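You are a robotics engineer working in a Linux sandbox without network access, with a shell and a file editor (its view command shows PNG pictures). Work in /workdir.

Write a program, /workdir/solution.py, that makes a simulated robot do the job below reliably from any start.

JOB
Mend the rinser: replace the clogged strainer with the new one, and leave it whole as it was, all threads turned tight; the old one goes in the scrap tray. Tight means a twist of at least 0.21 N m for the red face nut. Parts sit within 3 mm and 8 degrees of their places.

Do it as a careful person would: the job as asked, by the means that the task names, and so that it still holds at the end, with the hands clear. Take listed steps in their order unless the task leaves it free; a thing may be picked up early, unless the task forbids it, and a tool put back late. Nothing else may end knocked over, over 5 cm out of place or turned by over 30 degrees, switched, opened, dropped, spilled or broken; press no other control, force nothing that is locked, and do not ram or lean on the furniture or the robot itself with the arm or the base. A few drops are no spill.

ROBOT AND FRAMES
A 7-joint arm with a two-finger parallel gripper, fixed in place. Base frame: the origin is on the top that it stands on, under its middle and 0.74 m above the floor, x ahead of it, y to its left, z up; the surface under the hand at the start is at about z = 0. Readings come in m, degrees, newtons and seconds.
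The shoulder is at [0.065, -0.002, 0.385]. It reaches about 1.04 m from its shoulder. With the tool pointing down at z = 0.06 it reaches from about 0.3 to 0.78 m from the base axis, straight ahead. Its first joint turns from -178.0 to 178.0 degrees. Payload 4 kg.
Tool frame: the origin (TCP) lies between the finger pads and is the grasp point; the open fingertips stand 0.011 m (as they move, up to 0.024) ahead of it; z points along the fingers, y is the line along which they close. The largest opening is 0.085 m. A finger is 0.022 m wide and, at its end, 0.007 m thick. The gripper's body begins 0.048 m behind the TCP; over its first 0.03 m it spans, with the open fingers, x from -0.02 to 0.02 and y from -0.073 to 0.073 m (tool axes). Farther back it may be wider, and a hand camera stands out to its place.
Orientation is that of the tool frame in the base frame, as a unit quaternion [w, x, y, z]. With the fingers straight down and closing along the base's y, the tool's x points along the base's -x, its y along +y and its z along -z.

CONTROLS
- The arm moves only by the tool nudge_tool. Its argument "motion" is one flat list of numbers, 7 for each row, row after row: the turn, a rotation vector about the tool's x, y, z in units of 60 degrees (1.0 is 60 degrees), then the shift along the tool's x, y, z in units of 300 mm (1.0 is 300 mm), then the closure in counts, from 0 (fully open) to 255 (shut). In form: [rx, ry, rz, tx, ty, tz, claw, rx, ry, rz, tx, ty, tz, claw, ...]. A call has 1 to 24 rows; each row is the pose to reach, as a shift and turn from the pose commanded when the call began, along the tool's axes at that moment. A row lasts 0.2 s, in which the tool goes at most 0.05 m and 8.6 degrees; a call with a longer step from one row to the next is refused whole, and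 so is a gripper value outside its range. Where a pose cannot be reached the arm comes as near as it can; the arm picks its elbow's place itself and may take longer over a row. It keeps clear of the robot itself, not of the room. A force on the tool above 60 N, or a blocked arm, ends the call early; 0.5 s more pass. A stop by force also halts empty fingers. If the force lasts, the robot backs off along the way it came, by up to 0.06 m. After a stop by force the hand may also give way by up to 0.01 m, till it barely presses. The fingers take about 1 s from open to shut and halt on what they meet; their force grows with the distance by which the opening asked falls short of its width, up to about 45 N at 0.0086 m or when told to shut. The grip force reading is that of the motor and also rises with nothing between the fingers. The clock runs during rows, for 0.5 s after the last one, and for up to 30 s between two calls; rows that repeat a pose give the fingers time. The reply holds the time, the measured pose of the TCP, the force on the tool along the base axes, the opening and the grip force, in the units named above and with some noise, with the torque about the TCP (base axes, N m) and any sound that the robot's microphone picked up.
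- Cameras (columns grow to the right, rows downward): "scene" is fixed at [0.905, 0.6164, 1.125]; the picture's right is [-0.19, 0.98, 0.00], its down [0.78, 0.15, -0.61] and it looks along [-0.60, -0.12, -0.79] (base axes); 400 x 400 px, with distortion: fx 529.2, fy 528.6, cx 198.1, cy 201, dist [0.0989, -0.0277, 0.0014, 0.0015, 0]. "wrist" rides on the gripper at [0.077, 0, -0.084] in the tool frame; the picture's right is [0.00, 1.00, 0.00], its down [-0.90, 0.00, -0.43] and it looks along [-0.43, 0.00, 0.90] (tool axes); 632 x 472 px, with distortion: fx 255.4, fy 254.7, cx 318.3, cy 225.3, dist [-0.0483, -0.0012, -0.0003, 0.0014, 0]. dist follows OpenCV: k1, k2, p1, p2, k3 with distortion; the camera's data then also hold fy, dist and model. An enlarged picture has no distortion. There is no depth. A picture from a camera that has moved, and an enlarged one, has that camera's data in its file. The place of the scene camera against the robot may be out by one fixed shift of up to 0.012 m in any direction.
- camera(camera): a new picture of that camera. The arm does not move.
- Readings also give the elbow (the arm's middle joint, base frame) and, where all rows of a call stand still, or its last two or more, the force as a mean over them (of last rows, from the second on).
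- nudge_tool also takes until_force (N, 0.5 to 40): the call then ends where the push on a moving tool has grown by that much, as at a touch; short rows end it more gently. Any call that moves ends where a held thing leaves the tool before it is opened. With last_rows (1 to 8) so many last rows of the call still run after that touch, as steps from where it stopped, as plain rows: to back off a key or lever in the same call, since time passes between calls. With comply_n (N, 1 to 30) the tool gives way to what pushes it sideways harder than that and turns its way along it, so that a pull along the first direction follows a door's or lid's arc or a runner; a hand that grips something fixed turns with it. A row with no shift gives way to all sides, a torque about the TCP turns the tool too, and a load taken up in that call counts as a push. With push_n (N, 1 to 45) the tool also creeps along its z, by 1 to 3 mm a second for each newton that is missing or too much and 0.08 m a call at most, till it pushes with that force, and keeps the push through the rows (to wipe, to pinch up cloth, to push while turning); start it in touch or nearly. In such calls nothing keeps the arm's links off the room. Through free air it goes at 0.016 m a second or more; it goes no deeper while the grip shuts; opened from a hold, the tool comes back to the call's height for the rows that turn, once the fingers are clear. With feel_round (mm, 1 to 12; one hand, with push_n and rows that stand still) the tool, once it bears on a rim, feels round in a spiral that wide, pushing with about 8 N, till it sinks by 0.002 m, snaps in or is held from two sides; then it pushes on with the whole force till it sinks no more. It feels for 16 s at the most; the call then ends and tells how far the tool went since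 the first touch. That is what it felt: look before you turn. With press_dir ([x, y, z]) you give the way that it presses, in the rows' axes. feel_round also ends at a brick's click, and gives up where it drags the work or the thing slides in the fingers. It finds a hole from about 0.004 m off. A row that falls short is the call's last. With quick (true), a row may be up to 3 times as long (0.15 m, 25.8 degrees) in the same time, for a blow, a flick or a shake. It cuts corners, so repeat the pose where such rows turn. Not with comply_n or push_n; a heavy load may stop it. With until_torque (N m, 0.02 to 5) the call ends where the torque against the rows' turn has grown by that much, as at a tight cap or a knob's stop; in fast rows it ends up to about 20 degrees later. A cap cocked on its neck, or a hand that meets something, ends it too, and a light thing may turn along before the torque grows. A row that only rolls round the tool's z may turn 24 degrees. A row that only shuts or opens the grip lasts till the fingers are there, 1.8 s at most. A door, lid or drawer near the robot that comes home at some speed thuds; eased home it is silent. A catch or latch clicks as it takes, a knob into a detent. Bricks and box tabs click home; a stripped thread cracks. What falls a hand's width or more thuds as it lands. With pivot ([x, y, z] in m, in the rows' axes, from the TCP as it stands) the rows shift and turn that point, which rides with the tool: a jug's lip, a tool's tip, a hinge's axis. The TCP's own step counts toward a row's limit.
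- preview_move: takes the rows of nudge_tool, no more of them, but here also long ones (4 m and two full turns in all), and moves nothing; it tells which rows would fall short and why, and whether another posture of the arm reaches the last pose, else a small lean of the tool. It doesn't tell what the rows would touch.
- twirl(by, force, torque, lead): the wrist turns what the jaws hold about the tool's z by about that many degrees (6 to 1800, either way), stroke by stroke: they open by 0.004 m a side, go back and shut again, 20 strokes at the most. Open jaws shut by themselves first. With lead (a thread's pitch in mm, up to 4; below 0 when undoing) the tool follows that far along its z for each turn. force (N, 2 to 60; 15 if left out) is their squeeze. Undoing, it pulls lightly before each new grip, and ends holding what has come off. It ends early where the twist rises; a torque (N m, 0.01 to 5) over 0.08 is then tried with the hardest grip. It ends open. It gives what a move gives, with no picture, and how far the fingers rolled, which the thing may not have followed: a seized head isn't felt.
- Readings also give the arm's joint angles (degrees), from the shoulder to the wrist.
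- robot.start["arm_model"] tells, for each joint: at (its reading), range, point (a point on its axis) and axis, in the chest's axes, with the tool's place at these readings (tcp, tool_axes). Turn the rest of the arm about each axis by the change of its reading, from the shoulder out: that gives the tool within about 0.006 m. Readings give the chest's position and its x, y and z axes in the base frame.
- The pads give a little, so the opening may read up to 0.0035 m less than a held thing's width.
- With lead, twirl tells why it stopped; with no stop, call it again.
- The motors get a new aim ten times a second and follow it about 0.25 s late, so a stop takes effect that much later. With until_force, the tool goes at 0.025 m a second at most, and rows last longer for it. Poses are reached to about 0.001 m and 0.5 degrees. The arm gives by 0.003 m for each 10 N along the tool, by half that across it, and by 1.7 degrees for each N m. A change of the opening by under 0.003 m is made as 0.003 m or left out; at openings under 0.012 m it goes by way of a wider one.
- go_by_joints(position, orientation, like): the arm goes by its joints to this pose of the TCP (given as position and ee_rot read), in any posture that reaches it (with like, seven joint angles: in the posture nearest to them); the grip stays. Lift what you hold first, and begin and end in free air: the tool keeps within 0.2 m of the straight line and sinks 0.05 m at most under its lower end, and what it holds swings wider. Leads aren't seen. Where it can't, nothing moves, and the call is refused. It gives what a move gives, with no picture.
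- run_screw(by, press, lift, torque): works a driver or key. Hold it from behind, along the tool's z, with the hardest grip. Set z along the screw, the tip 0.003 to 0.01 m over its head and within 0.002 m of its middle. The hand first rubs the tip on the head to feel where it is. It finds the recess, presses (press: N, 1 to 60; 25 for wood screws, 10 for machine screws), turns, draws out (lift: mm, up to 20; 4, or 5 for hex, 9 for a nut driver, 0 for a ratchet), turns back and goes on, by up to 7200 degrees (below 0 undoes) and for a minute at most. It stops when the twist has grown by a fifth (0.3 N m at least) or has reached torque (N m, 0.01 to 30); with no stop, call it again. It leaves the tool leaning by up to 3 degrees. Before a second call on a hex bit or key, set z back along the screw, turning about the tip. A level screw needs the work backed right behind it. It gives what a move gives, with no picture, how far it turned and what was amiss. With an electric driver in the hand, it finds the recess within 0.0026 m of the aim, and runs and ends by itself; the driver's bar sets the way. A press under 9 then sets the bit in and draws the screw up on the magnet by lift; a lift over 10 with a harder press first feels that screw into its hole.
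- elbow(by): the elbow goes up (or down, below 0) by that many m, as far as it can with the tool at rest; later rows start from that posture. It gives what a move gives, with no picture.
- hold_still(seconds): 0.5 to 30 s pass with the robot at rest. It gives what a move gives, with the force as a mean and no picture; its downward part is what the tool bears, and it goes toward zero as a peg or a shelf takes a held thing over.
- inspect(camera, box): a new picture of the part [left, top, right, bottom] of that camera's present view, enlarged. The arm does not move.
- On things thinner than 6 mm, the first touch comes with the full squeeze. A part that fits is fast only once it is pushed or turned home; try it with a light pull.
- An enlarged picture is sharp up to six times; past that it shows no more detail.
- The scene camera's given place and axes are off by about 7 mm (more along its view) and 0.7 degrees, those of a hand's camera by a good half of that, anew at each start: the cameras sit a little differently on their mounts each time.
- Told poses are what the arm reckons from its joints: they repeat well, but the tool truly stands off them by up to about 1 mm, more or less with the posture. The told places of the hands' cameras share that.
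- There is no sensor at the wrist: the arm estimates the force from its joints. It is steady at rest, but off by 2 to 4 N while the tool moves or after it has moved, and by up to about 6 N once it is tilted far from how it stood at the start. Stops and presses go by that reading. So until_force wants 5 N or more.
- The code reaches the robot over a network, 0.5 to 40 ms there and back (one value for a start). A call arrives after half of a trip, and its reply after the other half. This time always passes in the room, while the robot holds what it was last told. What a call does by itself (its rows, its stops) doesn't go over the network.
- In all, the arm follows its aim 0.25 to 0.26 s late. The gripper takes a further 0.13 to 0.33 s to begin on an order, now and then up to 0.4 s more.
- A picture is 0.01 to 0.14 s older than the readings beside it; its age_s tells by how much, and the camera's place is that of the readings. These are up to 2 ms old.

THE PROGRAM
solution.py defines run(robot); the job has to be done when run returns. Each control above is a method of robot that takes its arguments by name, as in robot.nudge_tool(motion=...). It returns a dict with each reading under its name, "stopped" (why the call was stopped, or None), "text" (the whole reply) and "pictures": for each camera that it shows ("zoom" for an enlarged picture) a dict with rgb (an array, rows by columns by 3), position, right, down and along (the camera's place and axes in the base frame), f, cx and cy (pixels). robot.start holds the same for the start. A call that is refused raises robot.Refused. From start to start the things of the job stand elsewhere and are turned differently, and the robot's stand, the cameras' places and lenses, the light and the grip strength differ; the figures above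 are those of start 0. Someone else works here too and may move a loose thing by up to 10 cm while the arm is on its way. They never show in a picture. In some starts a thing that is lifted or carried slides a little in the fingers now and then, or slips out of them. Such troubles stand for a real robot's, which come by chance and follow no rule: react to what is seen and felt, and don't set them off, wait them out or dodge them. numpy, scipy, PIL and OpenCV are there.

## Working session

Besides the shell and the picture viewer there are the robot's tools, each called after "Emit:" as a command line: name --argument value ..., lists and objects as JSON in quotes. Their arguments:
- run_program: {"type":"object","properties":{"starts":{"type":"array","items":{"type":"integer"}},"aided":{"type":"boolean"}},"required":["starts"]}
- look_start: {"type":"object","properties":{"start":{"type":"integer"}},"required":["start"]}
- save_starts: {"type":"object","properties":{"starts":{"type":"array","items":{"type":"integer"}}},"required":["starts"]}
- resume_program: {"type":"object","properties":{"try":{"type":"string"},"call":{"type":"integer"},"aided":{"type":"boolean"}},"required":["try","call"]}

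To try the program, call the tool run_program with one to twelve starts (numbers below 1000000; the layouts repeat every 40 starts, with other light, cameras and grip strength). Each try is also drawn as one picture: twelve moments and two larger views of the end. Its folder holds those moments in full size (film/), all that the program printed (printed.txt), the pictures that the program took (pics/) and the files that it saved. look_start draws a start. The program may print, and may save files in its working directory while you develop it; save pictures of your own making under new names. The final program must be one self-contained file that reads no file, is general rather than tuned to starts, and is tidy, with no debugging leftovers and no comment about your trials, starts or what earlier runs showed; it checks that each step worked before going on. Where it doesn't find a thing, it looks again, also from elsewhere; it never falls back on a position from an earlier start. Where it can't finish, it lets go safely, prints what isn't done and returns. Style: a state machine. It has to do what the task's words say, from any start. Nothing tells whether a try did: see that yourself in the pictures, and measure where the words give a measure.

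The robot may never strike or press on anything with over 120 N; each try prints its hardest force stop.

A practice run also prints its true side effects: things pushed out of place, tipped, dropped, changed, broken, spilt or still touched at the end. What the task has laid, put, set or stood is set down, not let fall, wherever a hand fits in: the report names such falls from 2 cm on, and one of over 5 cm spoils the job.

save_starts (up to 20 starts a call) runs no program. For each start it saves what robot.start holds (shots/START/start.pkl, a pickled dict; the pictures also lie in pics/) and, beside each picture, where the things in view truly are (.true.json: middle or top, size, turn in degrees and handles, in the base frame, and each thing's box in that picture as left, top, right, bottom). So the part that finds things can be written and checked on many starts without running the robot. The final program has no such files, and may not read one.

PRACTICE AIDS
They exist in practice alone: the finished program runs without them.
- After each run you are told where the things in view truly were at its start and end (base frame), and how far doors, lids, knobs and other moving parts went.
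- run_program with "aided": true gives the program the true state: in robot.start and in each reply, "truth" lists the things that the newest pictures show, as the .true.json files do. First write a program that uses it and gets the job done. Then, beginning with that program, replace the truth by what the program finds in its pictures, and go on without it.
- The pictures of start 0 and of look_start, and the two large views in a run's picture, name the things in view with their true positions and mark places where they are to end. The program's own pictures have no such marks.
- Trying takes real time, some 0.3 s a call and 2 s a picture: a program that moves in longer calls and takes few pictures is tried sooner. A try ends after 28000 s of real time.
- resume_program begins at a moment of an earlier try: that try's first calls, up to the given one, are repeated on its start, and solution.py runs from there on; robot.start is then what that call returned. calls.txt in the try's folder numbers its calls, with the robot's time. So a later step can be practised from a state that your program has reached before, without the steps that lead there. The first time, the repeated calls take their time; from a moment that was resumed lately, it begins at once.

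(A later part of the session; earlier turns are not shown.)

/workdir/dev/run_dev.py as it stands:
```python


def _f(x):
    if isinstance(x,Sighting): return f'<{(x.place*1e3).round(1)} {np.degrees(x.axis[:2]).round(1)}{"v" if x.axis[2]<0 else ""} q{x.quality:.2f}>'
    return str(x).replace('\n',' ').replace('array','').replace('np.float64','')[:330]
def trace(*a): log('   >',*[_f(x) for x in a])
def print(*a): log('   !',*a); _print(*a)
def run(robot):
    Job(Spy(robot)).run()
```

```bash
cd /workdir && wc -l src/*.py dev/*.py && cat build.sh
```

```text
  106 src/a_head.py
  158 src/b_view.py
  157 src/c_fit.py
  218 src/d_arm.py
  132 src/e_room.py
  218 src/f_hand.py
  522 src/g_job.py
   57 dev/base0.py
   33 dev/exp1.py
   29 dev/exp_looks.py
   29 dev/faults.py
   33 dev/faults2.py
    9 dev/run_dev.py
   33 dev/spy.py
 1734 total
#!/bin/bash
# build.sh [extra dev files]
cd /workdir; cat src/[a-y]_*.py dev/spy.py dev/run_dev.py "$@" > solution.py; python3 -m pyflakes solution.py 2>/dev/null | grep -v redefinition | head; python3 -m py_compile solution.py
```

```bash
cd /workdir && cat src/g_job.py
```

```text
# ---------------------------------------------------------------- the job

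class State(Enum):
    FIND_RINSER = auto()
    SURVEY = auto()
    UNSCREW = auto()
    LIFT_OFF = auto()
    PARK = auto()
    TURN_OVER = auto()
    DISCARD = auto()
    SEARCH = auto()
    EXAMINE = auto()
    PICK_UP = auto()
    PUT_ON = auto()
    INSPECT = auto()
    SCREW_ON = auto()
    CHECK = auto()
    GIVE_UP = auto()
    DONE = auto()


@dataclass(frozen=True)
class Step:
    """One part's way: the state that it begins with, and the state that gets the part to its place."""
    part: Part
    take: State
    place: State
    words: str


OPEN_UP = (Step(NUT, State.UNSCREW, State.PARK, "take the face nut off"),
           Step(RING, State.LIFT_OFF, State.PARK, "take off the bumper ring with the spray face on it"))
SWAP = (Step(OLD, State.LIFT_OFF, State.DISCARD, "put the clogged strainer in the scrap tray"),
        Step(NEW, State.PICK_UP, State.PUT_ON, "fit the new strainer"))
CLOSE_UP = (Step(RING, State.PICK_UP, State.PUT_ON, "fit the bumper ring"),
            Step(FACE, State.INSPECT, State.PUT_ON, "fit the spray face"),
            Step(NUT, State.PICK_UP, State.PUT_ON, "screw the face nut on tight"))
STROKE = 240            # of the wrist, between two grips on the nut
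THREAD = 0.0078         # how far the nut travels on the stem
TIGHT = 0.3             # N m; the least twist that counts, with a margin for the reading
STATION = 0.55          # things farther than this from the rinser belong to other work
HEAD_LEVEL = 0.09       # a part that lies higher than this is on the rinser's head
MOST_VISITS = 14        # to one state within one step


class Job:
    """The state machine. Each state is a method that returns the next state."""

    def __init__(self, robot):
        self.arm = Arm(robot)
        self.room = Room()
        self.hand = Hand(self.arm, self.room)
        self.steps = [*OPEN_UP, *SWAP, *CLOSE_UP]
        self.visits = Counter()
        self.tried = []     # places that were of no use in this step
        self.failed_grips = []
        self.nut_height = NUT.seat
        self.redone = False

    @property
    def part(self):
        return self.steps[0].part

    def run(self):
        state = State.FIND_RINSER
        while state is not State.DONE:
            self.visits[state] += 1
            if self.visits[state] > MOST_VISITS:
                state = State.GIVE_UP
            trace(state.name, self.steps[0].part.name if self.steps else "")
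            try:
                state = getattr(self, state.name.lower())()
            except Lost as trouble:
                print(f"{trouble}; looking for it")
                self.hand.part = None
                self.tried.clear()
                self.failed_grips.clear()
                state = State.INSPECT
            except (Setback, self.arm.robot.Refused) as trouble:
                print(f"{state.name.lower()}: {trouble}")
                state = self.after_setback(state)

    def after_setback(self, state):
        """Try again; when that has failed with a part in the hand, put it down to take it afresh."""
        if self.hand.part is None or state in (State.UNSCREW, State.SCREW_ON):
            return State.PICK_UP if state in (State.PARK, State.TURN_OVER, State.DISCARD, State.PUT_ON) else state
        return state if state in (State.PUT_ON, State.DISCARD) and self.visits[state] % 2 else State.PARK

    def next_step(self):
        self.steps.pop(0)
        self.visits.clear()
        self.tried.clear()
        self.failed_grips.clear()
        return self.steps[0].take if self.steps else State.CHECK

    # ------------------------------------------------------------ looking

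    def on_stem(self, height):
        return at_height(self.room.rinser, height)

    def was_tried(self, place):
        return any(np.linalg.norm(place[:2] - other[:2]) < 0.02 for other in self.tried)

    def lookout(self, place, spin, back=0.0, height=0.25):
        """A pose over a place, drawn back toward the arm, and further if that is needed to reach it."""
        span = np.clip(radius(place) - back, 0.36, 0.685 - max(height - 0.25, 0) / 2)
        return Pose.of(at_height(SHOULDER + span * heading(azimuth(place)), height), spin)

    def views_around(self, place):
        """Pictures of the table round a place, from ever more sides."""
        yield self.arm.look()
        yield self.arm.look("scene")
        for height, turned, spin in ((0.3, 0, 0), (0.3, 0, 120), (0.3, 0, -120), (0.33, 25, 60), (0.33, -25, -60),
                                     (0.36, 0, 150), (0.36, 50, 0), (0.36, -50, 0)):
            over = SHOULDER + turn(turned * UP) @ (place - SHOULDER)
            pose = self.lookout(over, spin, 0.03, height)
            if abs(azimuth(over)) < 95 and self.arm.can_follow(self.hand.route(pose)):
                self.hand.go_over(pose)
                yield self.arm.look()

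    def note_tray(self, view):
        for tray in Tray.spot(view):
            if self.room.from_stem(tray.place) < STATION:
                self.room.tray = tray
                return True
        return False

    def note_part(self, part, views, near=None):
        """Note roughly where the views show a part on the table, if they do."""
        found = [(likeness, floor) for view in views for likeness, floor in spot_parts(view, part)
                 if likeness > 0.45 and self.room.from_stem(floor) < STATION
                 and (near is None or np.linalg.norm(floor[:2] - near[:2]) < 0.06)
                 and not self.was_tried(floor) and not self.room.hides(view, floor)]
        if found:
            self.room.loose[part] = Sighting(max(found, key=lambda item: item[0])[1], UP)
        return bool(found)

    def find_rinser(self):
        """Spot the rinser, and make sure of it from above."""
        for view in chain(self.arm.first_views.values(), self.views_around(np.array([0.5, 0.0, 0.0]))):
            place = spot_rinser(view)
            if place is not None and 0.25 < radius(place) < 0.8:
                self.room.rinser = place
                self.hand.go_over(self.lookout(place, np.copysign(100, self.arm.spin), 0.03, 0.33))
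                self.room.views = [self.arm.look()]
                nearer = spot_rinser(self.room.views[0])
                if nearer is not None and self.room.from_stem(nearer) < 0.1:
                    self.room.rinser = nearer
                    return State.SURVEY
        print("the rinser isn't to be seen")
        return State.GIVE_UP

    def survey(self):
        """Look from three sides: set the cameras right by the rinser, and map what stands around."""
        arm, room = self.arm, self.room
        side, zooms = np.copysign(120, arm.spin), []
        for spin, back, height in ((side, 0.06, 0.25), (side, 0.01, 0.2), (0, 0.01, 0.2), (0, 0.06, 0.25),
                                   (-side, 0.06, 0.25), (-side, 0.01, 0.2)):
            self.hand.go_over(self.lookout(room.rinser, spin, back, height))
            room.views.append(arm.look())
            zooms.append(arm.zoom(self.on_stem(FACE.seat + 0.01), 0.036))
        result = calibrate(zooms, room.rinser)
        if result is None:
            return State.FIND_RINSER
        arm.errors["wrist"], room.rinser = result
        from_afar = spot_rinser(arm.first_views["scene"])
        if from_afar is not None and room.from_stem(from_afar) < 0.1:
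            arm.errors["scene"][:3] = (room.rinser - from_afar) @ arm.first_views["scene"].axes
        room.views = [view.corrected(arm.errors["wrist"]) for view in room.views]
        room.leaflet = Leaflet.find(room.views, room.rinser)
        for view in room.views:
            self.note_tray(view)
        self.note_part(NEW, room.views)
        trace("survey", arm.errors["wrist"].tolist(), room.rinser.tolist(), room.tray and room.tray.place, [v.place for v in room.loose.values()], room.leaflet is not None)
        return self.steps[0].take

    def look_at_head(self):
        """An enlarged picture of the rinser's head, past the open fingers."""
        self.hand.rise()
        self.arm.grip(FULL_OPENING)
        if np.linalg.norm(self.arm.aim.place - self.on_stem(CARRY)) > 0.02 or abs(self.arm.aim.lean).max() > 15:
            poses = {spin: [Pose.of(self.on_stem(CARRY), spin)] for spin in SPINS}
            self.hand.approach(self.hand.best_first(poses, FULL_OPENING))
        return self.arm.zoom(self.on_stem(0.13), 0.05)

    def is_seated(self, view, part, within):
        seat = Sighting(self.on_stem(part.seat), UP)
        seen = measure([view], part, seat, 0.002, reach=0.005)
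        trace("seat", part.name, Sighting(seen.place - seat.place, seen.axis, seen.quality))
        return seen.quality > 0.45 and np.linalg.norm(seen.place - seat.place) < within

    def inspect(self):
        """See whether the part of this step is on the rinser, and how it sits there."""
        part, view = self.part, self.look_at_head()
        if self.is_seated(view, part, 0.003):
            if self.steps[0].place is not State.PUT_ON:
                return self.steps[0].take
            return State.SCREW_ON if part is NUT else self.next_step()
        spots = sorted(spot_parts(view, part, 0.13), key=lambda item: -item[0])
        for floor in [floor for _, floor in spots[:1]] + [self.on_stem(0.13)]:
            seen = attitude([view], part, floor, 0.015)
            trace("on head", seen)
            if seen.quality > 0.5 and seen.place[2] > HEAD_LEVEL and self.room.from_stem(part.middle(seen)) < 0.03:
                self.room.loose[part] = seen
                return State.PICK_UP
        return State.SEARCH

    def search(self):
        """Find the part of this step on the table, wherever it has got to."""
        self.hand.rise()
        self.arm.grip(FULL_OPENING)
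        self.room.loose.pop(self.part, None)
        if any(self.note_part(self.part, [view]) for view in self.views_around(self.room.rinser)):
            return State.EXAMINE
        if self.tried or self.visits[State.SEARCH] < 2:
            self.tried.clear()
            return State.INSPECT
        print(f"the {self.part.name} isn't to be seen")
        return State.GIVE_UP

    def examine(self):
        """See from three sides how the part lies on the table."""
        hand, room, part = self.hand, self.room, self.part
        place, floors, views = room.loose[part].place, [], []
        for spin in np.copysign(110, self.arm.spin) * np.array([1, 0, -1]):
            poses = {height: [self.lookout(place, spin, 0.0, height)] for height in (CARRY, 0.25, 0.3)}
            with suppress(Setback):
                hand.approach(hand.best_first(poses, FULL_OPENING, least=0.01))
                if self.note_part(part, [self.arm.look()], near=place):
                    floors.append(room.loose[part].place)
                    views.append(hand.zoom(part, room.loose[part], 0.02))
        if views:
            room.loose[part] = attitude(views, part, np.mean(floors, axis=0), 0.006)
            trace("examined", room.loose[part], len(views))
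            if room.loose[part].quality > 0.45:
                return State.PICK_UP
        self.tried.append(place)
        return State.SEARCH

    # ------------------------------------------------------------ taking parts

    def grip_on_stem(self, part, height, spin):
        """Come down on a part that sits on the stem, or go round it, and take hold of it."""
        arm, hand = self.arm, self.hand
        seen = Sighting(self.on_stem(height), UP)
        pose = grip_pose(part, seen, spin)
        hand.open_for(part)
        if np.linalg.norm(arm.aim.place - pose.place) > 0.01:
            hand.go_over(pose)
            if hand.feel_to(pose, 10, near=0.001) > 0.002:
                raise Setback(f"something is in the way over the {part.name}")
        else:
            arm.grip(part.width + 0.01)
            arm.roll(arm.spin - spin, arm.aim.place[2] - pose.place[2])
        arm.take_up_slack()
        hand.move(pose)
        hand.close_on(part, seen)

    def nut_is_fast(self):
        """Try the held nut with a light pull; a free nut stays lifted."""
        if self.hand.feel_to(self.arm.aim.above(0.012), 7, step=0.002) < 0.004:
            return False
        self.arm.move(self.arm.aim.above(-0.0015))
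        return True

    def unscrew(self):
        for _ in range(16):
            self.grip_on_stem(NUT, self.nut_height, -STROKE / 2)
            self.arm.roll(-STROKE, -PITCH * STROKE / 360)
            self.hand.check_grip()
            self.nut_height = min(self.nut_height + PITCH * (STROKE / 2 + self.arm.spin) / 360, NUT.seat + THREAD)
            if self.nut_height == NUT.seat + THREAD and not self.nut_is_fast():
                self.hand.rise()
                return self.steps[0].place
        raise Setback("the nut doesn't come off")

    def lift(self):
        """Raise the part that was just taken, gently as long as it may be on the stem."""
        hand, part = self.hand, self.part
        floor = part.floor(hand.in_base(hand.hold))
        rest = STEM.seat + 0.006 - floor[2]
        if 0 < rest < 0.06 and hand.feel_to(self.arm.aim.above(rest), 15) > 0.002:
            hand.let_go()
            raise Setback(f"the {part.name} sticks on the stem")
        hand.rise()

    def lift_off(self):
        self.grip_on_stem(self.part, self.part.seat, 0)
        self.lift()
        return self.steps[0].place

    def grips_for(self, part, seen):
        """The ways to take a part (spin and lean: poses), the best first and any like one that has failed last."""
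        def failures(grip):
            return sum(abs(grip[0] - spin) < 40 and abs(grip[1] - lean) < 15 for spin, lean in self.failed_grips)

        grips = {grip: [grip_pose(part, seen, *grip)] for grip in product(spins_for(seen), LEANS)}
        beside = (self.room.HEAD, self.room.TOP) if seen.place[2] > HEAD_LEVEL else ()
        grips = self.hand.best_first(grips, part.width + 0.018, (part, *beside), least=-0.008)
        return {grip: grips[grip] for grip in sorted(grips, key=failures)}

    def still_lies(self, part):
        """Whether the part lies as it was last seen; its place is measured anew."""
        known = self.room.loose[part]
        views = [self.hand.zoom(part, known, 0.012)]
        seen = measure(views, part, known, 0.005 - 0.004 * UP)
        trace("seen", seen, wrong_end_up(views, part, seen))
        if seen.quality < 0.45 or wrong_end_up(views, part, seen):
            return False
        self.room.loose[part] = seen
        return True

    def pick_up(self):
        """Take the part from where it lies, with a look from high up and one from close by."""
        arm, hand, loose, part = self.arm, self.hand, self.room.loose, self.part
        if part not in loose:
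            return State.SEARCH
        hand.open_for(part)
        spin, lean = hand.approach(self.grips_for(part, loose[part]))
        self.failed_grips.append((spin, lean))
        for height in (0.04, 0.0):
            if not self.still_lies(part):
                return State.INSPECT if loose[part].place[2] > HEAD_LEVEL else State.SEARCH
            arm.take_up_slack()
            left = hand.feel_to(grip_pose(part, loose[part], spin, lean).above(height), 10, near=0.001)
            if left > (0.002 if height else 0.006):
                raise Setback(f"something is in the way over the {part.name}")
        if left:
            hand.move(arm.aim.above(0.0015))
        ready = loose[part].tilt < 3 and not (part is NUT and lean)
        hand.close_on(part, loose[part], lean)
        self.lift()
        self.failed_grips.clear()
        return self.steps[0].place if ready or part is OLD else State.PARK

    # ------------------------------------------------------------ putting parts down

    def bare_spots(self):
        """Places on the table with room for a part and the hand, the nearest to the rinser first."""
        room = self.room
        for span, angle in product((0.13, 0.16, 0.19, 0.22, 0.26, 0.3), sorted(range(-180, 180, 15), key=abs)):
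            floor = room.rinser + span * heading(azimuth(room.rinser) + 180 + angle)
            around = circles(floor, UP, ((0.0, 0.01), (0.04, 0.01), (0.075, 0.01)), 24)
            if (0.37 < radius(floor) < 0.68 and abs(azimuth(floor)) < 85 and not self.was_tried(floor)
                    and room.gaps(around, (room.PLATE, room.BODY)).min() > 0.01
                    and sum(is_bare(view, floor, 0.055) and not room.hides(view, floor) for view in room.views) >= 2):
                yield floor

    def park(self):
        """Set the held part down on a bare piece of the table, with room to turn it over if it isn't upright."""
        hand, part = self.hand, self.part
        upright = (tool_axes(SHOULDER, 0, hand.lean) @ hand.hold.axis)[2] > 0.7
        leans = [] if upright else QUARTER_TURN[::3]
        for floor in self.bare_spots():
            ways = {spin: [hand.pose_for(floor, spin)] + [grip_pose(part, part.lying(floor), spin, lean)
                                                          for lean in leans] for spin in SPINS}
            ways = hand.best_first(ways, part.width + GAP, least=0.008)
            if len(ways) > 2:
                self.tried.append(floor)
                spin, view = hand.approach(ways), self.arm.look()
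                if hand.covers(view, floor, 0.03) or is_bare(view, floor, 0.03):
                    hand.set_down(floor, spin)
                    self.tried.pop()
                    return State.TURN_OVER
        self.tried.clear()
        raise Setback("no bare place on the table")

    def turn_over(self):
        """Stand the parked part upright if it isn't, and leave it."""
        if self.room.loose[self.part].tilt > 45:
            self.hand.quarter_turn(self.part)
            return State.TURN_OVER
        self.hand.rise()
        return self.next_step() if self.steps[0].place is State.PARK else State.PICK_UP

    def old_is_in_tray(self):
        view = self.arm.look()
        return (self.note_tray(view) and self.note_part(OLD, [view])
                and self.room.tray.outside(self.room.loose[OLD].place) < -0.008)

    def discard(self):
        """Set the clogged strainer down in the scrap tray."""
        hand, room = self.hand, self.room
        if room.tray is None and not any(self.note_tray(view) for view in self.views_around(room.rinser)):
            raise Setback("the scrap tray isn't to be seen")
        floor = at_height(room.tray.place, TRAY_FLOOR)
        ways = {(spin, lean): [hand.pose_for(floor, spin, lean)]
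                for spin, lean in product(SPINS, LEANS) if abs(lean - hand.lean) < 30}
        spin, lean = hand.approach(hand.best_first(ways, OLD.width + GAP))
        room.tray = None
        if not self.note_tray(self.arm.look()) or np.linalg.norm(room.tray.place - floor) > 0.025:
            return State.DISCARD
        hand.set_down(at_height(room.tray.place, TRAY_FLOOR), spin, lean)
        hand.rise()
        return self.next_step() if self.old_is_in_tray() else State.SEARCH

    def go_beside_tip(self, spins, rest):
        """Bring the held part beside the stem's tip, at the first of the spins from which it can be put on."""
        ways = {}
        for spin in spins:
            over, seated = (self.hand.pose_for(self.on_stem(z), spin) for z in (STEM.seat + 0.012, rest))
            way = [over.shifted(-0.045 * unit(at_height(over.axes[:, 0], 0))), over, seated]
            if all(pose.in_reach() for pose in way):
                ways[spin] = way
        spin = self.hand.approach(ways)
        self.hand.move(ways[spin][0], rest=1)
        return spin

    def find_tip(self):
        guess = Sighting(self.on_stem(STEM.seat), UP)
        tip = measure([self.hand.zoom(STEM, guess, 0.004)], STEM, guess, 0.002 - 0.0017 * UP, reach=0.004)
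        trace("tip", Sighting(tip.place - guess.place, UP, tip.quality))
        return tip.place if tip.quality > 0.5 else guess.place

    def line_up(self, mouth, spin):
        """Bring the held part's foot down to just over a point, making up for the arm's slack on the way."""
        arm, hand = self.arm, self.hand
        for gap in (0.007, 0.004, 0.0015):
            arm.take_up_slack(hand.hold.place)
            hand.move(hand.pose_for(mouth + gap * UP, spin), step=0.004)
            if gap == 0.007:
                hand.check_hold()
        trace("aim", (hand.in_base(hand.hold).place - mouth) * 1000)
        arm.take_up_slack(hand.hold.place)

    def put_on(self):
        """Thread the held part onto the stem and lower it until it rests."""
        arm, hand, part = self.arm, self.hand, self.part
        rest = NUT.seat + THREAD if part is NUT else part.seat
        spin = self.go_beside_tip(range(STROKE // 2, 0, -30) if part is NUT else sorted(SPINS, key=abs), rest)
        tip = self.find_tip()
        hand.check_hold()
        hand.move(hand.pose_for(tip + 0.012 * UP, spin))
        self.line_up(tip - RIDE * UP if part is RING else tip, spin)
        if part is RING:
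            hand.feel_to(hand.pose_for(tip - (RIDE + 0.007) * UP, spin), 6, step=0.002)
        for _ in range(3):
            hand.feel_to(hand.pose_for(at_height(tip, rest - 0.005), spin), 6, near=0.0065, step=0.002)
            if hand.in_base(hand.hold).place[2] > rest + 0.0016:
                hand.check_hold()
            trace("depth", (hand.in_base(hand.hold).place - at_height(tip, rest)) * 1000)
            if hand.in_base(hand.hold).place[2] < rest + 0.0016:
                break
            arm.follow([arm.aim], rest=2, push_n=10, feel_round=3, press_dir=(-UP @ arm.aim.axes).tolist())
            hand.check_grip()
            tip = at_height(hand.in_base(hand.hold).place, tip[2])
        else:
            raise Setback(f"the {part.name} doesn't go onto the stem")
        if part is NUT:
            self.nut_height = rest
            return State.SCREW_ON
        hand.let_go()
        return State.INSPECT

    def turn_down(self, **options):
        """One stroke of the wrist that follows the thread down. False if a rising twist stopped it."""
        start = self.arm.spin
        angle = start + STROKE / 2
        done = self.arm.roll(angle, min(PITCH * angle / 360, self.nut_height - NUT.seat), **options)
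        self.nut_height = max(self.nut_height - PITCH * (start - self.arm.spin) / 360, NUT.seat)
        return done

    def prove_tight(self):
        """Turn the nut on slowly and let go; tell whether two readings showed the twist that is asked for."""
        arm = self.arm
        self.grip_on_stem(NUT, self.nut_height, STROKE / 2)
        idle, twists = arm.twist, []
        while len(twists) < 14 and sum(twist > idle + 1.5 * TIGHT for twist in twists) < 2:
            arm.roll(5, rate=2.5)
            twists.append(arm.twist)
        self.hand.let_go()
        trace("twist", np.round(np.array(twists) - arm.twist, 2), round(self.nut_height, 4))
        return sorted(twists)[-2] - arm.twist > TIGHT

    def screw_on(self):
        """Start the nut on its thread, make sure that it has caught, and turn it down until it is tight."""
        hand = self.hand
        if hand.part:
            self.turn_down(rate=8, pivot=hand.in_base(hand.hold).place, until_torque=0.5)
        for stroke in range(16):
            self.grip_on_stem(NUT, self.nut_height, STROKE / 2)
            if not self.turn_down(until_torque=0.4) or self.nut_height == NUT.seat:
                if self.prove_tight():
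                    return self.next_step()
            elif stroke == 0 and not self.nut_is_fast():
                hand.rise()
                return State.PUT_ON
        raise Setback("the nut doesn't get tight")

    # ------------------------------------------------------------ ending

    def check(self):
        """See that the rinser is whole and the old strainer in the tray; put right once what isn't."""
        view = self.look_at_head()
        if not (self.is_seated(view, NUT, 0.002) and self.is_seated(view, FACE, 0.002)):
            self.steps += [*OPEN_UP, *CLOSE_UP]
        if self.room.tray:
            self.hand.go_over(self.lookout(self.room.tray.place, 0, 0.03, 0.28))
        if not self.old_is_in_tray():
            self.steps.append(replace(SWAP[0], take=State.SEARCH))
        if not self.steps:
            print("the rinser is mended")
            return State.DONE
        if self.redone:
            return State.GIVE_UP
        self.redone = True
        return self.steps[0].take

    def give_up(self):
        """Put down what is held, draw the hand clear and tell what is left to do."""
        print("not done: " + ("; ".join(step.words for step in self.steps) or "the last check"))
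        for action in (self.put_away, lambda: self.arm.grip(FULL_OPENING), self.hand.rise):
            with suppress(Setback, self.arm.robot.Refused):
                action()
        return State.DONE

    def put_away(self):
        if self.hand.part and self.arm.pose.place[2] > 0.05:
            self.hand.rise()
            self.park()
```

```bash
cd /workdir && cat src/a_head.py src/b_view.py src/c_fit.py
```

```text
"""Mend the rinser: swap its clogged strainer for the new one and tighten it up again.

The rinser is a stack on an upright threaded stem: strainer, bumper ring, spray face, face nut.
Lengths are in metres and angles in degrees, in the robot's base frame unless said otherwise.
"""
from collections import Counter
from contextlib import suppress
from copy import copy
from dataclasses import dataclass, replace
from enum import Enum, auto
from functools import cached_property
from itertools import chain, combinations, product

import cv2
import numpy as np
from scipy.optimize import least_squares
from scipy.spatial.transform import Rotation

UP = np.array([0.0, 0.0, 1.0])


@dataclass(frozen=True, eq=False)
class Sighting:
    """Where the middle of a part's foot is, which way its axis points, and how well a picture bore this out."""
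    place: np.ndarray
    axis: np.ndarray
    quality: float = 1.0

    @property
    def tilt(self):
        return np.degrees(np.arccos(np.clip(self.axis[2], -1, 1)))

    @property
    def on_its_side(self):
        return 45 < self.tilt < 135


@dataclass(frozen=True)
class Part:
    """A round part. Its heights count from its foot."""
    name: str
    colour: str
    width: float
    height: float
    seat: float      # height of its foot on the closed rinser
    tips: float      # height to which the fingertips come down its side
    outline: tuple   # (radius, height) circles that span its silhouette
    foot_rim: float = 0.0   # radius of an edge that only its foot has; 0 if it is the same either way up

    def middle(self, seen):
        return seen.place + self.height / 2 * seen.axis

    def depth(self, axis):
        """How far its lowest point lies under its middle."""
        return self.width / 2 * np.hypot(axis[0], axis[1]) + self.height / 2 * abs(axis[2])

    def floor(self, seen):
        """The point under its middle that is level with its lowest point."""
        return self.middle(seen) - self.depth(seen.axis) * UP

    def silhouette(self, seen, count=48):
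        return circles(seen.place, seen.axis, self.outline, count)

    def lying(self, floor, axis=UP):
        return Sighting(floor + self.depth(axis) * UP - self.height / 2 * axis, axis)


STRAINER = ((0.0162, 0.0), (0.01688, 0.0007), (0.01688, 0.0133), (0.0162, 0.014))
NUT = Part("face nut", "red", 0.028, 0.017, 0.1356, 0.004,
           ((0.009, 0.0), (0.01343, 0.0044), (0.0136, 0.0162), (0.01286, 0.017)), foot_rim=0.009)
FACE = Part("spray face", "white", 0.045, 0.013, 0.1226, 0.0055, ((0.0225, 0.0), (0.0225, 0.013)))
RING = Part("bumper ring", "blue", 0.058, 0.021, 0.1052, 0.004,
            ((0.0289, -0.0002), (0.029, 0.0195), (0.0274, 0.021)), foot_rim=0.0185)
OLD = Part("clogged strainer", "brown", 0.034, 0.014, 0.1052, 0.0025, STRAINER)
NEW = Part("new strainer", "green", 0.034, 0.014, 0.1052, 0.0025, STRAINER)
STEM = Part("stem's tip", "brass", 0.008, 0.0, 0.1465, 0.0, ((0.004, -0.006), (0.004, -0.0008), (0.0032, 0.0)))
RIDE = FACE.seat - RING.seat    # the face's foot over the ring's, when it lies on the ring
HOLES, HOLE_CIRCLE = 18, 0.0182     # the face's spray holes
TRAY_SIZE = np.array([0.12, 0.10, 0.025])
TRAY_FLOOR = 0.004
PITCH = 0.00125


def unit(v):
    return v / np.linalg.norm(v, axis=-1, keepdims=True)


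def turn(vector):
    """Rotation matrix of a rotation vector given in degrees."""
    return Rotation.from_rotvec(np.array(vector, float), degrees=True).as_matrix()


def heading(angle):
    return np.array([np.cos(np.radians(angle)), np.sin(np.radians(angle)), 0.0])


def at_height(place, z):
    return np.array([place[0], place[1], z], float)


def circles(place, axis, outline, count=48):
    """Points on coaxial (radius, height) circles about an axis through a place."""
    first = unit(np.cross(axis, [1.0, 0, 0] if abs(axis[0]) < 0.9 else [0, 1.0, 0]))
    angles = np.linspace(0, 2 * np.pi, count, endpoint=False)[:, None]
    round_ = np.cos(angles) * first + np.sin(angles) * np.cross(axis, first)
    return np.vstack([place + height * axis + radius * round_ for radius, height in outline])


# ---------------------------------------------------------------- pictures

# colour: its hue, how far that may be off, and the least and greatest depth of its tint
HUES = {"red": (-3, 24, 0.28, 9), "blue": (128, 35, 0.25, 9), "green": (212, 32, 0.25, 9),
        "yellow": (280, 20, 0.55, 9), "brass": (284, 22, 0.42, 9), "brown": (304, 16, 0.22, 0.62)}


def disc(width):
    return cv2.getStructuringElement(cv2.MORPH_ELLIPSE, (int(width / 2) * 2 + 1,) * 2)


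class Camera:
    """A camera's lens and place. Its axes are the columns right, down and along."""

    def __init__(self, picture):
        self.position = np.array(picture["position"], float)
        axes = np.array([picture["right"], picture["down"], picture["along"]], float).T
        self.axes = Rotation.from_matrix(axes).as_matrix()
        self.f = picture["f"]
        self.lens = np.array([[self.f, 0, picture["cx"]], [0, picture.get("fy", self.f), picture["cy"]], [0, 0, 1]])
        self.dist = np.array(picture.get("dist", np.zeros(5)), float)
        self.size = np.array(np.shape(picture["rgb"])[1::-1])

    def placed(self, position, axes):
        other = copy(self)
        other.position, other.axes = position, axes
        return other

    def corrected(self, error):
        """The same with a mounting error (shift, then turn, in its own axes) put right."""
        return self.placed(self.position + self.axes @ error[:3], self.axes @ turn(error[3:]))

    def pixels(self, points):
        local = (np.atleast_2d(points) - self.position) @ self.axes
        flat = local[:, :2] / np.maximum(local[:, 2:], 1e-3)
        if self.dist.any():
            k1, k2, p1, p2, k3 = self.dist
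            x, y = np.clip(flat, -1.7, 1.7).T
            rr = x * x + y * y
            gain = 1 + rr * (k1 + rr * (k2 + rr * k3))
            flat = np.stack([x * gain + 2 * p1 * x * y + p2 * (rr + 2 * x * x),
                             y * gain + 2 * p2 * x * y + p1 * (rr + 2 * y * y)], axis=1)
        return flat * self.lens[[0, 1], [0, 1]] + self.lens[:2, 2]

    def rays(self, pixels):
        flat = cv2.undistortPoints(np.array(pixels, float).reshape(-1, 1, 2), self.lens, self.dist).reshape(-1, 2)
        return unit(np.c_[flat, np.ones(len(flat))] @ self.axes.T)

    def on_level(self, pixels, z):
        """Where the pixels' rays meet the level z."""
        rays = self.rays(pixels)
        return self.position + rays * (z - self.position[2]) / np.minimum(rays[:, 2:], -1e-3)

    def shows(self, pixels, border=0):
        return np.all((pixels >= border) & (pixels <= self.size - 1 - border), axis=-1)


class View(Camera):
    """A picture, with its colours freed from the camera's colour cast."""

    def __init__(self, picture, cast=None):
        super().__init__(picture)
        self.rgb = np.asarray(picture["rgb"], np.float32)
        self.grey = self.rgb.mean(axis=2)
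        self.smooth = cv2.GaussianBlur(self.rgb, (0, 0), 0.7)
        logs = np.log(self.smooth + 8)
        chroma = logs[..., [0, 2]] - logs[..., [1]]
        self.cast = np.median(chroma[self.grey > 50], axis=0) if cast is None else cast
        self.redness, self.blueness = np.moveaxis(chroma - self.cast, 2, 0)

    @cached_property
    def busy(self):
        """Pixels that can't be plain table: edges, strong colours and dark things."""
        shade = np.log(cv2.GaussianBlur(self.grey, (0, 0), 1.3) + 25)
        edges = abs(shade - cv2.GaussianBlur(shade, (0, 0), 3)) > 0.025
        return edges | (np.hypot(self.redness, self.blueness) > 0.3) | (self.grey < 0.3 * np.median(self.grey))

    def sample(self, image, pixels):
        """An image's values at a grid of pixels."""
        return cv2.remap(image, np.asarray(pixels, np.float32), None, cv2.INTER_LINEAR,
                         borderMode=cv2.BORDER_REPLICATE)

    def mask(self, colour):
        """Pixels of a colour, told by their hue and the depth of their tint."""
        hue, spread, least, most = HUES[colour]
        tint = (self.redness + 1j * self.blueness) * np.exp(-1j * np.radians(hue))
        return (abs(np.angle(tint, deg=True)) < spread) & (abs(tint) > least) & (abs(tint) < most)

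    def blobs(self, colour, least, gap=0):
        """Pixel lists of the patches of a colour that have some least area. Patches within a gap count as one."""
        mask = cv2.morphologyEx(self.mask(colour).astype(np.uint8), cv2.MORPH_OPEN, disc(gap / 4))
        count, labels, stats, _ = cv2.connectedComponentsWithStats(cv2.morphologyEx(mask, cv2.MORPH_CLOSE, disc(gap)))
        return [np.argwhere(labels == i)[:, ::-1].astype(float)
                for i in range(1, count) if stats[i, cv2.CC_STAT_AREA] >= least]

    def hull(self, pixels):
        """Mask of the convex hull of some pixels."""
        canvas = np.zeros(self.grey.shape, np.uint8)
        corners = np.round(np.clip(pixels, -5000, 5000) * 16).astype(np.int32)
        return cv2.fillConvexPoly(canvas, cv2.convexHull(corners), 1, shift=4) > 0

    def stencil(self, points):
        return self.hull(self.pixels(points))


def overlap(seen, expected, window):
    return (seen & expected & window).sum() / max(((seen | expected) & window).sum(), 1)


def spot_rinser(view):
    """The place of what looks most like the closed rinser, or None."""
    found = [(0.1, None)]
    red, blue = view.mask("red"), view.mask("blue")
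    for blob in view.blobs("red", 12):
        place = at_height(view.on_level(blob.mean(axis=0), NUT.seat + 0.011)[0], 0)
        nut, face, ring = (view.stencil(circles(place + p.seat * UP, UP, p.outline)) for p in (NUT, FACE, RING))
        face &= ~view.stencil(circles(place + RING.seat * UP, UP, RING.outline[:1])) | view.stencil(
            circles(place + RING.seat * UP, UP, ((FACE.width / 2, RING.height), (FACE.width / 2, 0.031))))
        window = view.stencil(circles(place, UP, ((0.038, 0.108), (0.038, 0.15))))
        found.append((overlap(red, nut, window) * overlap(blue, ring & ~face & ~nut, window), place))
    return max(found, key=lambda item: item[0])[1]


def spot_face(view, level):
    """(likeness, floor point) of the best matches to the face's pattern of holes, in a map of a level."""
    steps = np.arange(-0.45, 0.45, 0.001)
    grid = np.stack(np.meshgrid(view.position[0] + steps, view.position[1] + steps, [level + FACE.height]), -1)[:, :, 0]
    pixels = view.pixels(grid.reshape(-1, 3)).reshape(len(steps), len(steps), 2)
    grey = view.sample(view.grey, pixels) + 10
    dark = np.minimum(1 - grey / cv2.morphologyEx(grey, cv2.MORPH_CLOSE, disc(7)), 0.25) * view.shows(pixels)
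    offsets = np.stack(np.meshgrid(*[np.arange(-21, 22) * 0.001] * 2), -1)[:, :, None]
    likeness = np.zeros_like(grey)
    for phase in np.arange(0, 1, 0.2):
        holes = np.array([HOLE_CIRCLE * heading((hole + phase) * 360 / HOLES)[:2] for hole in range(HOLES)])
        pattern = np.exp(-((offsets - holes) ** 2).sum(axis=3) / 0.0016 ** 2).sum(axis=2).astype(np.float32)
        inside = (abs(np.linalg.norm(offsets[:, :, 0], axis=2) - 0.014) < 0.0065).astype(np.float32)
        pattern = inside * (pattern - pattern[inside > 0].mean())
        energy = cv2.filter2D(dark ** 2, -1, inside) - cv2.filter2D(dark, -1, inside) ** 2 / inside.sum()
        likeness = np.maximum(likeness, cv2.filter2D(dark, -1, pattern) / np.linalg.norm(pattern)
                              / np.sqrt(np.maximum(energy, 0) + 0.02))
    peaks = (likeness == cv2.dilate(likeness, disc(21))) & (likeness > 0.55)
    return [(value, at_height(point, level)) for value, point in zip(likeness[peaks], grid[peaks])]


def spot_parts(view, part, level=0.0):
    """(likeness, floor point) of what looks like the part lying on a level, in any attitude."""
    if part is FACE:
        yield from spot_face(view, level)
        return
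    scale = view.f / (view.position[2] - level)
    for blob in view.blobs(part.colour, max(12, (0.3 * part.width * scale) ** 2 / 4), 0.008 * scale):
        filled = view.hull(blob)
        middle = np.argwhere(filled).mean(axis=0)[::-1]
        for axis in [UP] + [heading(angle) for angle in range(0, 180, 30)] if len(blob) > 0.25 * filled.sum() else []:
            floor = at_height(view.on_level(middle, level + part.depth(axis))[0], level)
            yield overlap(filled, view.stencil(part.silhouette(part.lying(floor, axis))), True), floor


# ---------------------------------------------------------------- measuring round things

AROUND = np.array([heading(angle)[:2] for angle in range(0, 360, 5)])


class Outline:
    """The edge of a part's silhouette in one view, measured across it in all directions."""

    def __init__(self, view, part, guess, reach):
        self.view, self.part = view, part
        self.scale = view.f / np.linalg.norm(guess.place - view.position)
        points = view.pixels(part.silhouette(guess))
        outmost = np.argmax(points @ AROUND.T, axis=0)
        wanted = view.shows(points[outmost], 2)
        if part is STEM:
            wanted &= outmost >= len(points) // len(part.outline)
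        if part is RING:
            face = view.pixels(circles(guess.place + RIDE * guess.axis, guess.axis, FACE.outline))
            wanted &= (face @ AROUND.T).max(axis=0) < (points @ AROUND.T).max(axis=0) - 0.0015 * self.scale
        self.expected = max(len(AROUND) // 2, wanted.sum())
        starts, normals = points[outmost][wanted], AROUND[wanted]
        steps = self.find_steps(starts, normals, reach * self.scale)
        seen = ~np.isnan(steps)
        self.normals = normals[seen]
        self.extents = (starts[seen] * self.normals).sum(axis=1) + steps[seen]

    def find_steps(self, starts, normals, reach):
        """How far out along each normal the part's colour ends for the last time; nan where it doesn't."""
        if not len(starts):
            return np.zeros(0)
        band = 2 * int(np.clip(0.0005 * self.scale, 2, 6))
        along = np.arange(-int(2 * reach) - band - 6, int(2 * reach) + band + 7) / 2
        lines = starts[:, None] + along[:, None] * normals[:, None]
        inside = self.view.sample(self.view.mask(self.part.colour).astype(np.float32), lines)
        kernel = np.r_[np.ones(band), 0, -np.ones(band)] / band
        drop = cv2.filter2D(inside, -1, kernel[None], borderType=cv2.BORDER_REPLICATE)
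        drop[:, abs(along) > reach + 1] = 0
        slope = np.linalg.norm(np.gradient(self.view.sample(self.view.smooth, lines), axis=1), axis=2)
        steps = np.full(len(starts), np.nan)
        for line in np.flatnonzero(drop.max(axis=1) > 0.7):
            last = np.flatnonzero(drop[line] > 0.7)[-1]
            last += np.argmax(drop[line, last - band:last + 1]) - band
            near = slice(last - 5, last + 6)
            weight = np.maximum(slope[line, near] - 0.5 * slope[line, near].max(), 0) + 1e-9
            steps[line] = np.average(along[near], weights=weight)
        return steps

    def misfit(self, sighting):
        """By how much the edge lies outside that of a part so placed, in units of its usual scatter."""
        points = self.view.pixels(self.part.silhouette(sighting, 90))
        return (self.extents - (points @ self.normals.T).max(axis=0)) / max(0.00012 * self.scale, 0.4)


class Holes:
    """The spray holes of the face in one view."""
    LEVEL = 0.0125

    def __init__(self, view, part, guess, reach):
        self.view, self.expected = view, HOLES
        scale = view.f / np.linalg.norm(guess.place - view.position)
        grey = view.smooth.mean(axis=2)
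        around = cv2.morphologyEx(grey, cv2.MORPH_CLOSE, disc(0.0034 * scale))
        dark = (grey < 0.72 * around) & (np.hypot(view.redness, view.blueness) < 0.45)
        _, _, stats, middles = cv2.connectedComponentsWithStats(dark.astype(np.uint8))
        area, span = stats[:, cv2.CC_STAT_AREA], stats[:, 2:4].max(axis=1)
        self.pixels = middles[(area > (0.0007 * scale) ** 2) & (span < 0.0028 * scale) & (area > 0.4 * span ** 2)]
        self.pixels = self.pixels[abs(self.misfit(guess)) < reach / 0.0001]

    def misfit(self, sighting):
        """By how much the holes lie outside their circle on a face so placed, in units of their usual scatter."""
        if not len(self.pixels):
            return np.zeros(0)
        eye, rays = self.view.position, self.view.rays(self.pixels)
        middle = sighting.place + self.LEVEL * sighting.axis
        hits = eye + rays * ((middle - eye) @ sighting.axis / (rays @ sighting.axis))[:, None]
        return (np.linalg.norm(hits - middle, axis=1) - HOLE_CIRCLE) / 0.0001


def measure(views, part, guess, slack, tilt=0.01, reach=0.008, axes=np.eye(3)):
    """Fit a part to its pictures. Slack and tilt tell how far the guess may be out along and about the axes.

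    The search for the part's marks begins within reach of where the guess puts them. Each view after the
    first may be out by a shift of its own, as the arm is from posture to posture.
    """
    def sightings(change):
        place, axis = guess.place + axes @ (change[:3] * slack), turn(axes @ (change[3:6] * tilt)) @ guess.axis
        return [Sighting(place + 0.0007 * shift, axis) for shift in (np.zeros(3), *change[6:].reshape(-1, 3))]

    def misfits(change):
        return np.concatenate([mark.misfit(seen) for mark, seen in zip(marks, sightings(change))])

    def costs(change):
        errors = misfits(change)
        return np.r_[np.sign(errors) * soft * np.sqrt(np.log1p((errors / soft) ** 2)) / 2, change]

    change, kind = np.zeros(3 + 3 * len(views)), Holes if part is FACE else Outline
    for distance in (reach, reach / 2, 0.002, 0.001):
        marks = [kind(view, part, seen, distance) for view, seen in zip(views, sightings(change))]
        soft = distance / 0.0007
        change = least_squares(costs, change, max_nfev=20).x
    return replace(sightings(change)[0], quality=np.sum(abs(misfits(change)) < 3) / sum(m.expected for m in marks))


def wrong_end_up(views, part, seen):
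    """Whether the rim that marks a part's foot shows that it lies the other way up than the sighting has it."""
    def shows_rim(view):
        pixels = view.pixels(circles(seen.place, seen.axis, across)).reshape(len(across), -1, 2)
        shade = np.log(view.sample(view.smooth.mean(axis=2), pixels) + 8)
        own = view.sample(view.mask(part.colour).astype(np.float32), pixels).min(axis=0) > 0.5
        return np.median(np.ptp(shade, axis=0) * own) > 0.11

    if not part.foot_rim or seen.on_its_side:
        return False
    foot_up = seen.tilt > 90
    across = [(part.foot_rim + step, 0.0 if foot_up else part.height) for step in np.linspace(-0.0012, 0.0012, 9)]
    return np.mean([shows_rim(view) != foot_up for view in views]) > 0.5


def attitude(views, part, floor, doubt):
    """How a part lies within doubt of a floor point: flat if that fits the pictures well, else as fits them best."""
    def merit(seen):
        return seen.quality - 0.05 * abs(part.floor(seen)[2] - floor[2]) / doubt - 0.3 * wrong_end_up(views, part, seen)

    def leaning(slope):
        return [turn(slope * heading(angle)) @ UP for angle in range(0, 360, 45)]

    ends, tries = (1, -1) if part.foot_rim else (1,), []
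    for axes, tilt, enough in (([UP], 0.01, 0.7), ([UP] + leaning(90)[:4], 10, 0.8), (leaning(45), 10, 0.0)):
        tries += [measure(views, part, part.lying(floor, end * axis), doubt, tilt) for axis in axes for end in ends]
        if max(map(merit, tries)) > enough:
            break
    return max(tries, key=merit)


def calibrate(views, stem):
    """The hand camera's mounting error and the stem's place, from views of the closed rinser."""
    def costs(change):
        gaps = [camera.position + camera.axes @ local - at_height(stem[:2] + change[6:], FACE.seat)
                for camera, local in ((view.corrected(change[:6]), local) for view, local in seen)]
        return np.r_[np.ravel(gaps) / 0.0004, change[:6] / [0.003, 0.003, 0.008, 0.25, 0.25, 0.25]]

    change = np.zeros(8)
    for slack in (0.01, 0.003):
        seen = []
        for view in views:
            camera = view.corrected(change[:6])
            nut = measure([camera], NUT, Sighting(at_height(stem[:2] + change[6:], NUT.seat), UP), slack)
            face = measure([camera], FACE, Sighting(at_height(nut.place, nut.place[2] + FACE.seat - NUT.seat), UP),
                           0.002, reach=0.003)
            if nut.quality > 0.5 and face.quality > 0.4:
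                seen.append((view, (face.place - camera.position) @ camera.axes))
        if len(seen) < 3:
            return None
        change = least_squares(costs, change, x_scale="jac", loss="soft_l1", f_scale=2).x
    return change[:6], at_height(stem[:2] + change[6:], 0)
```

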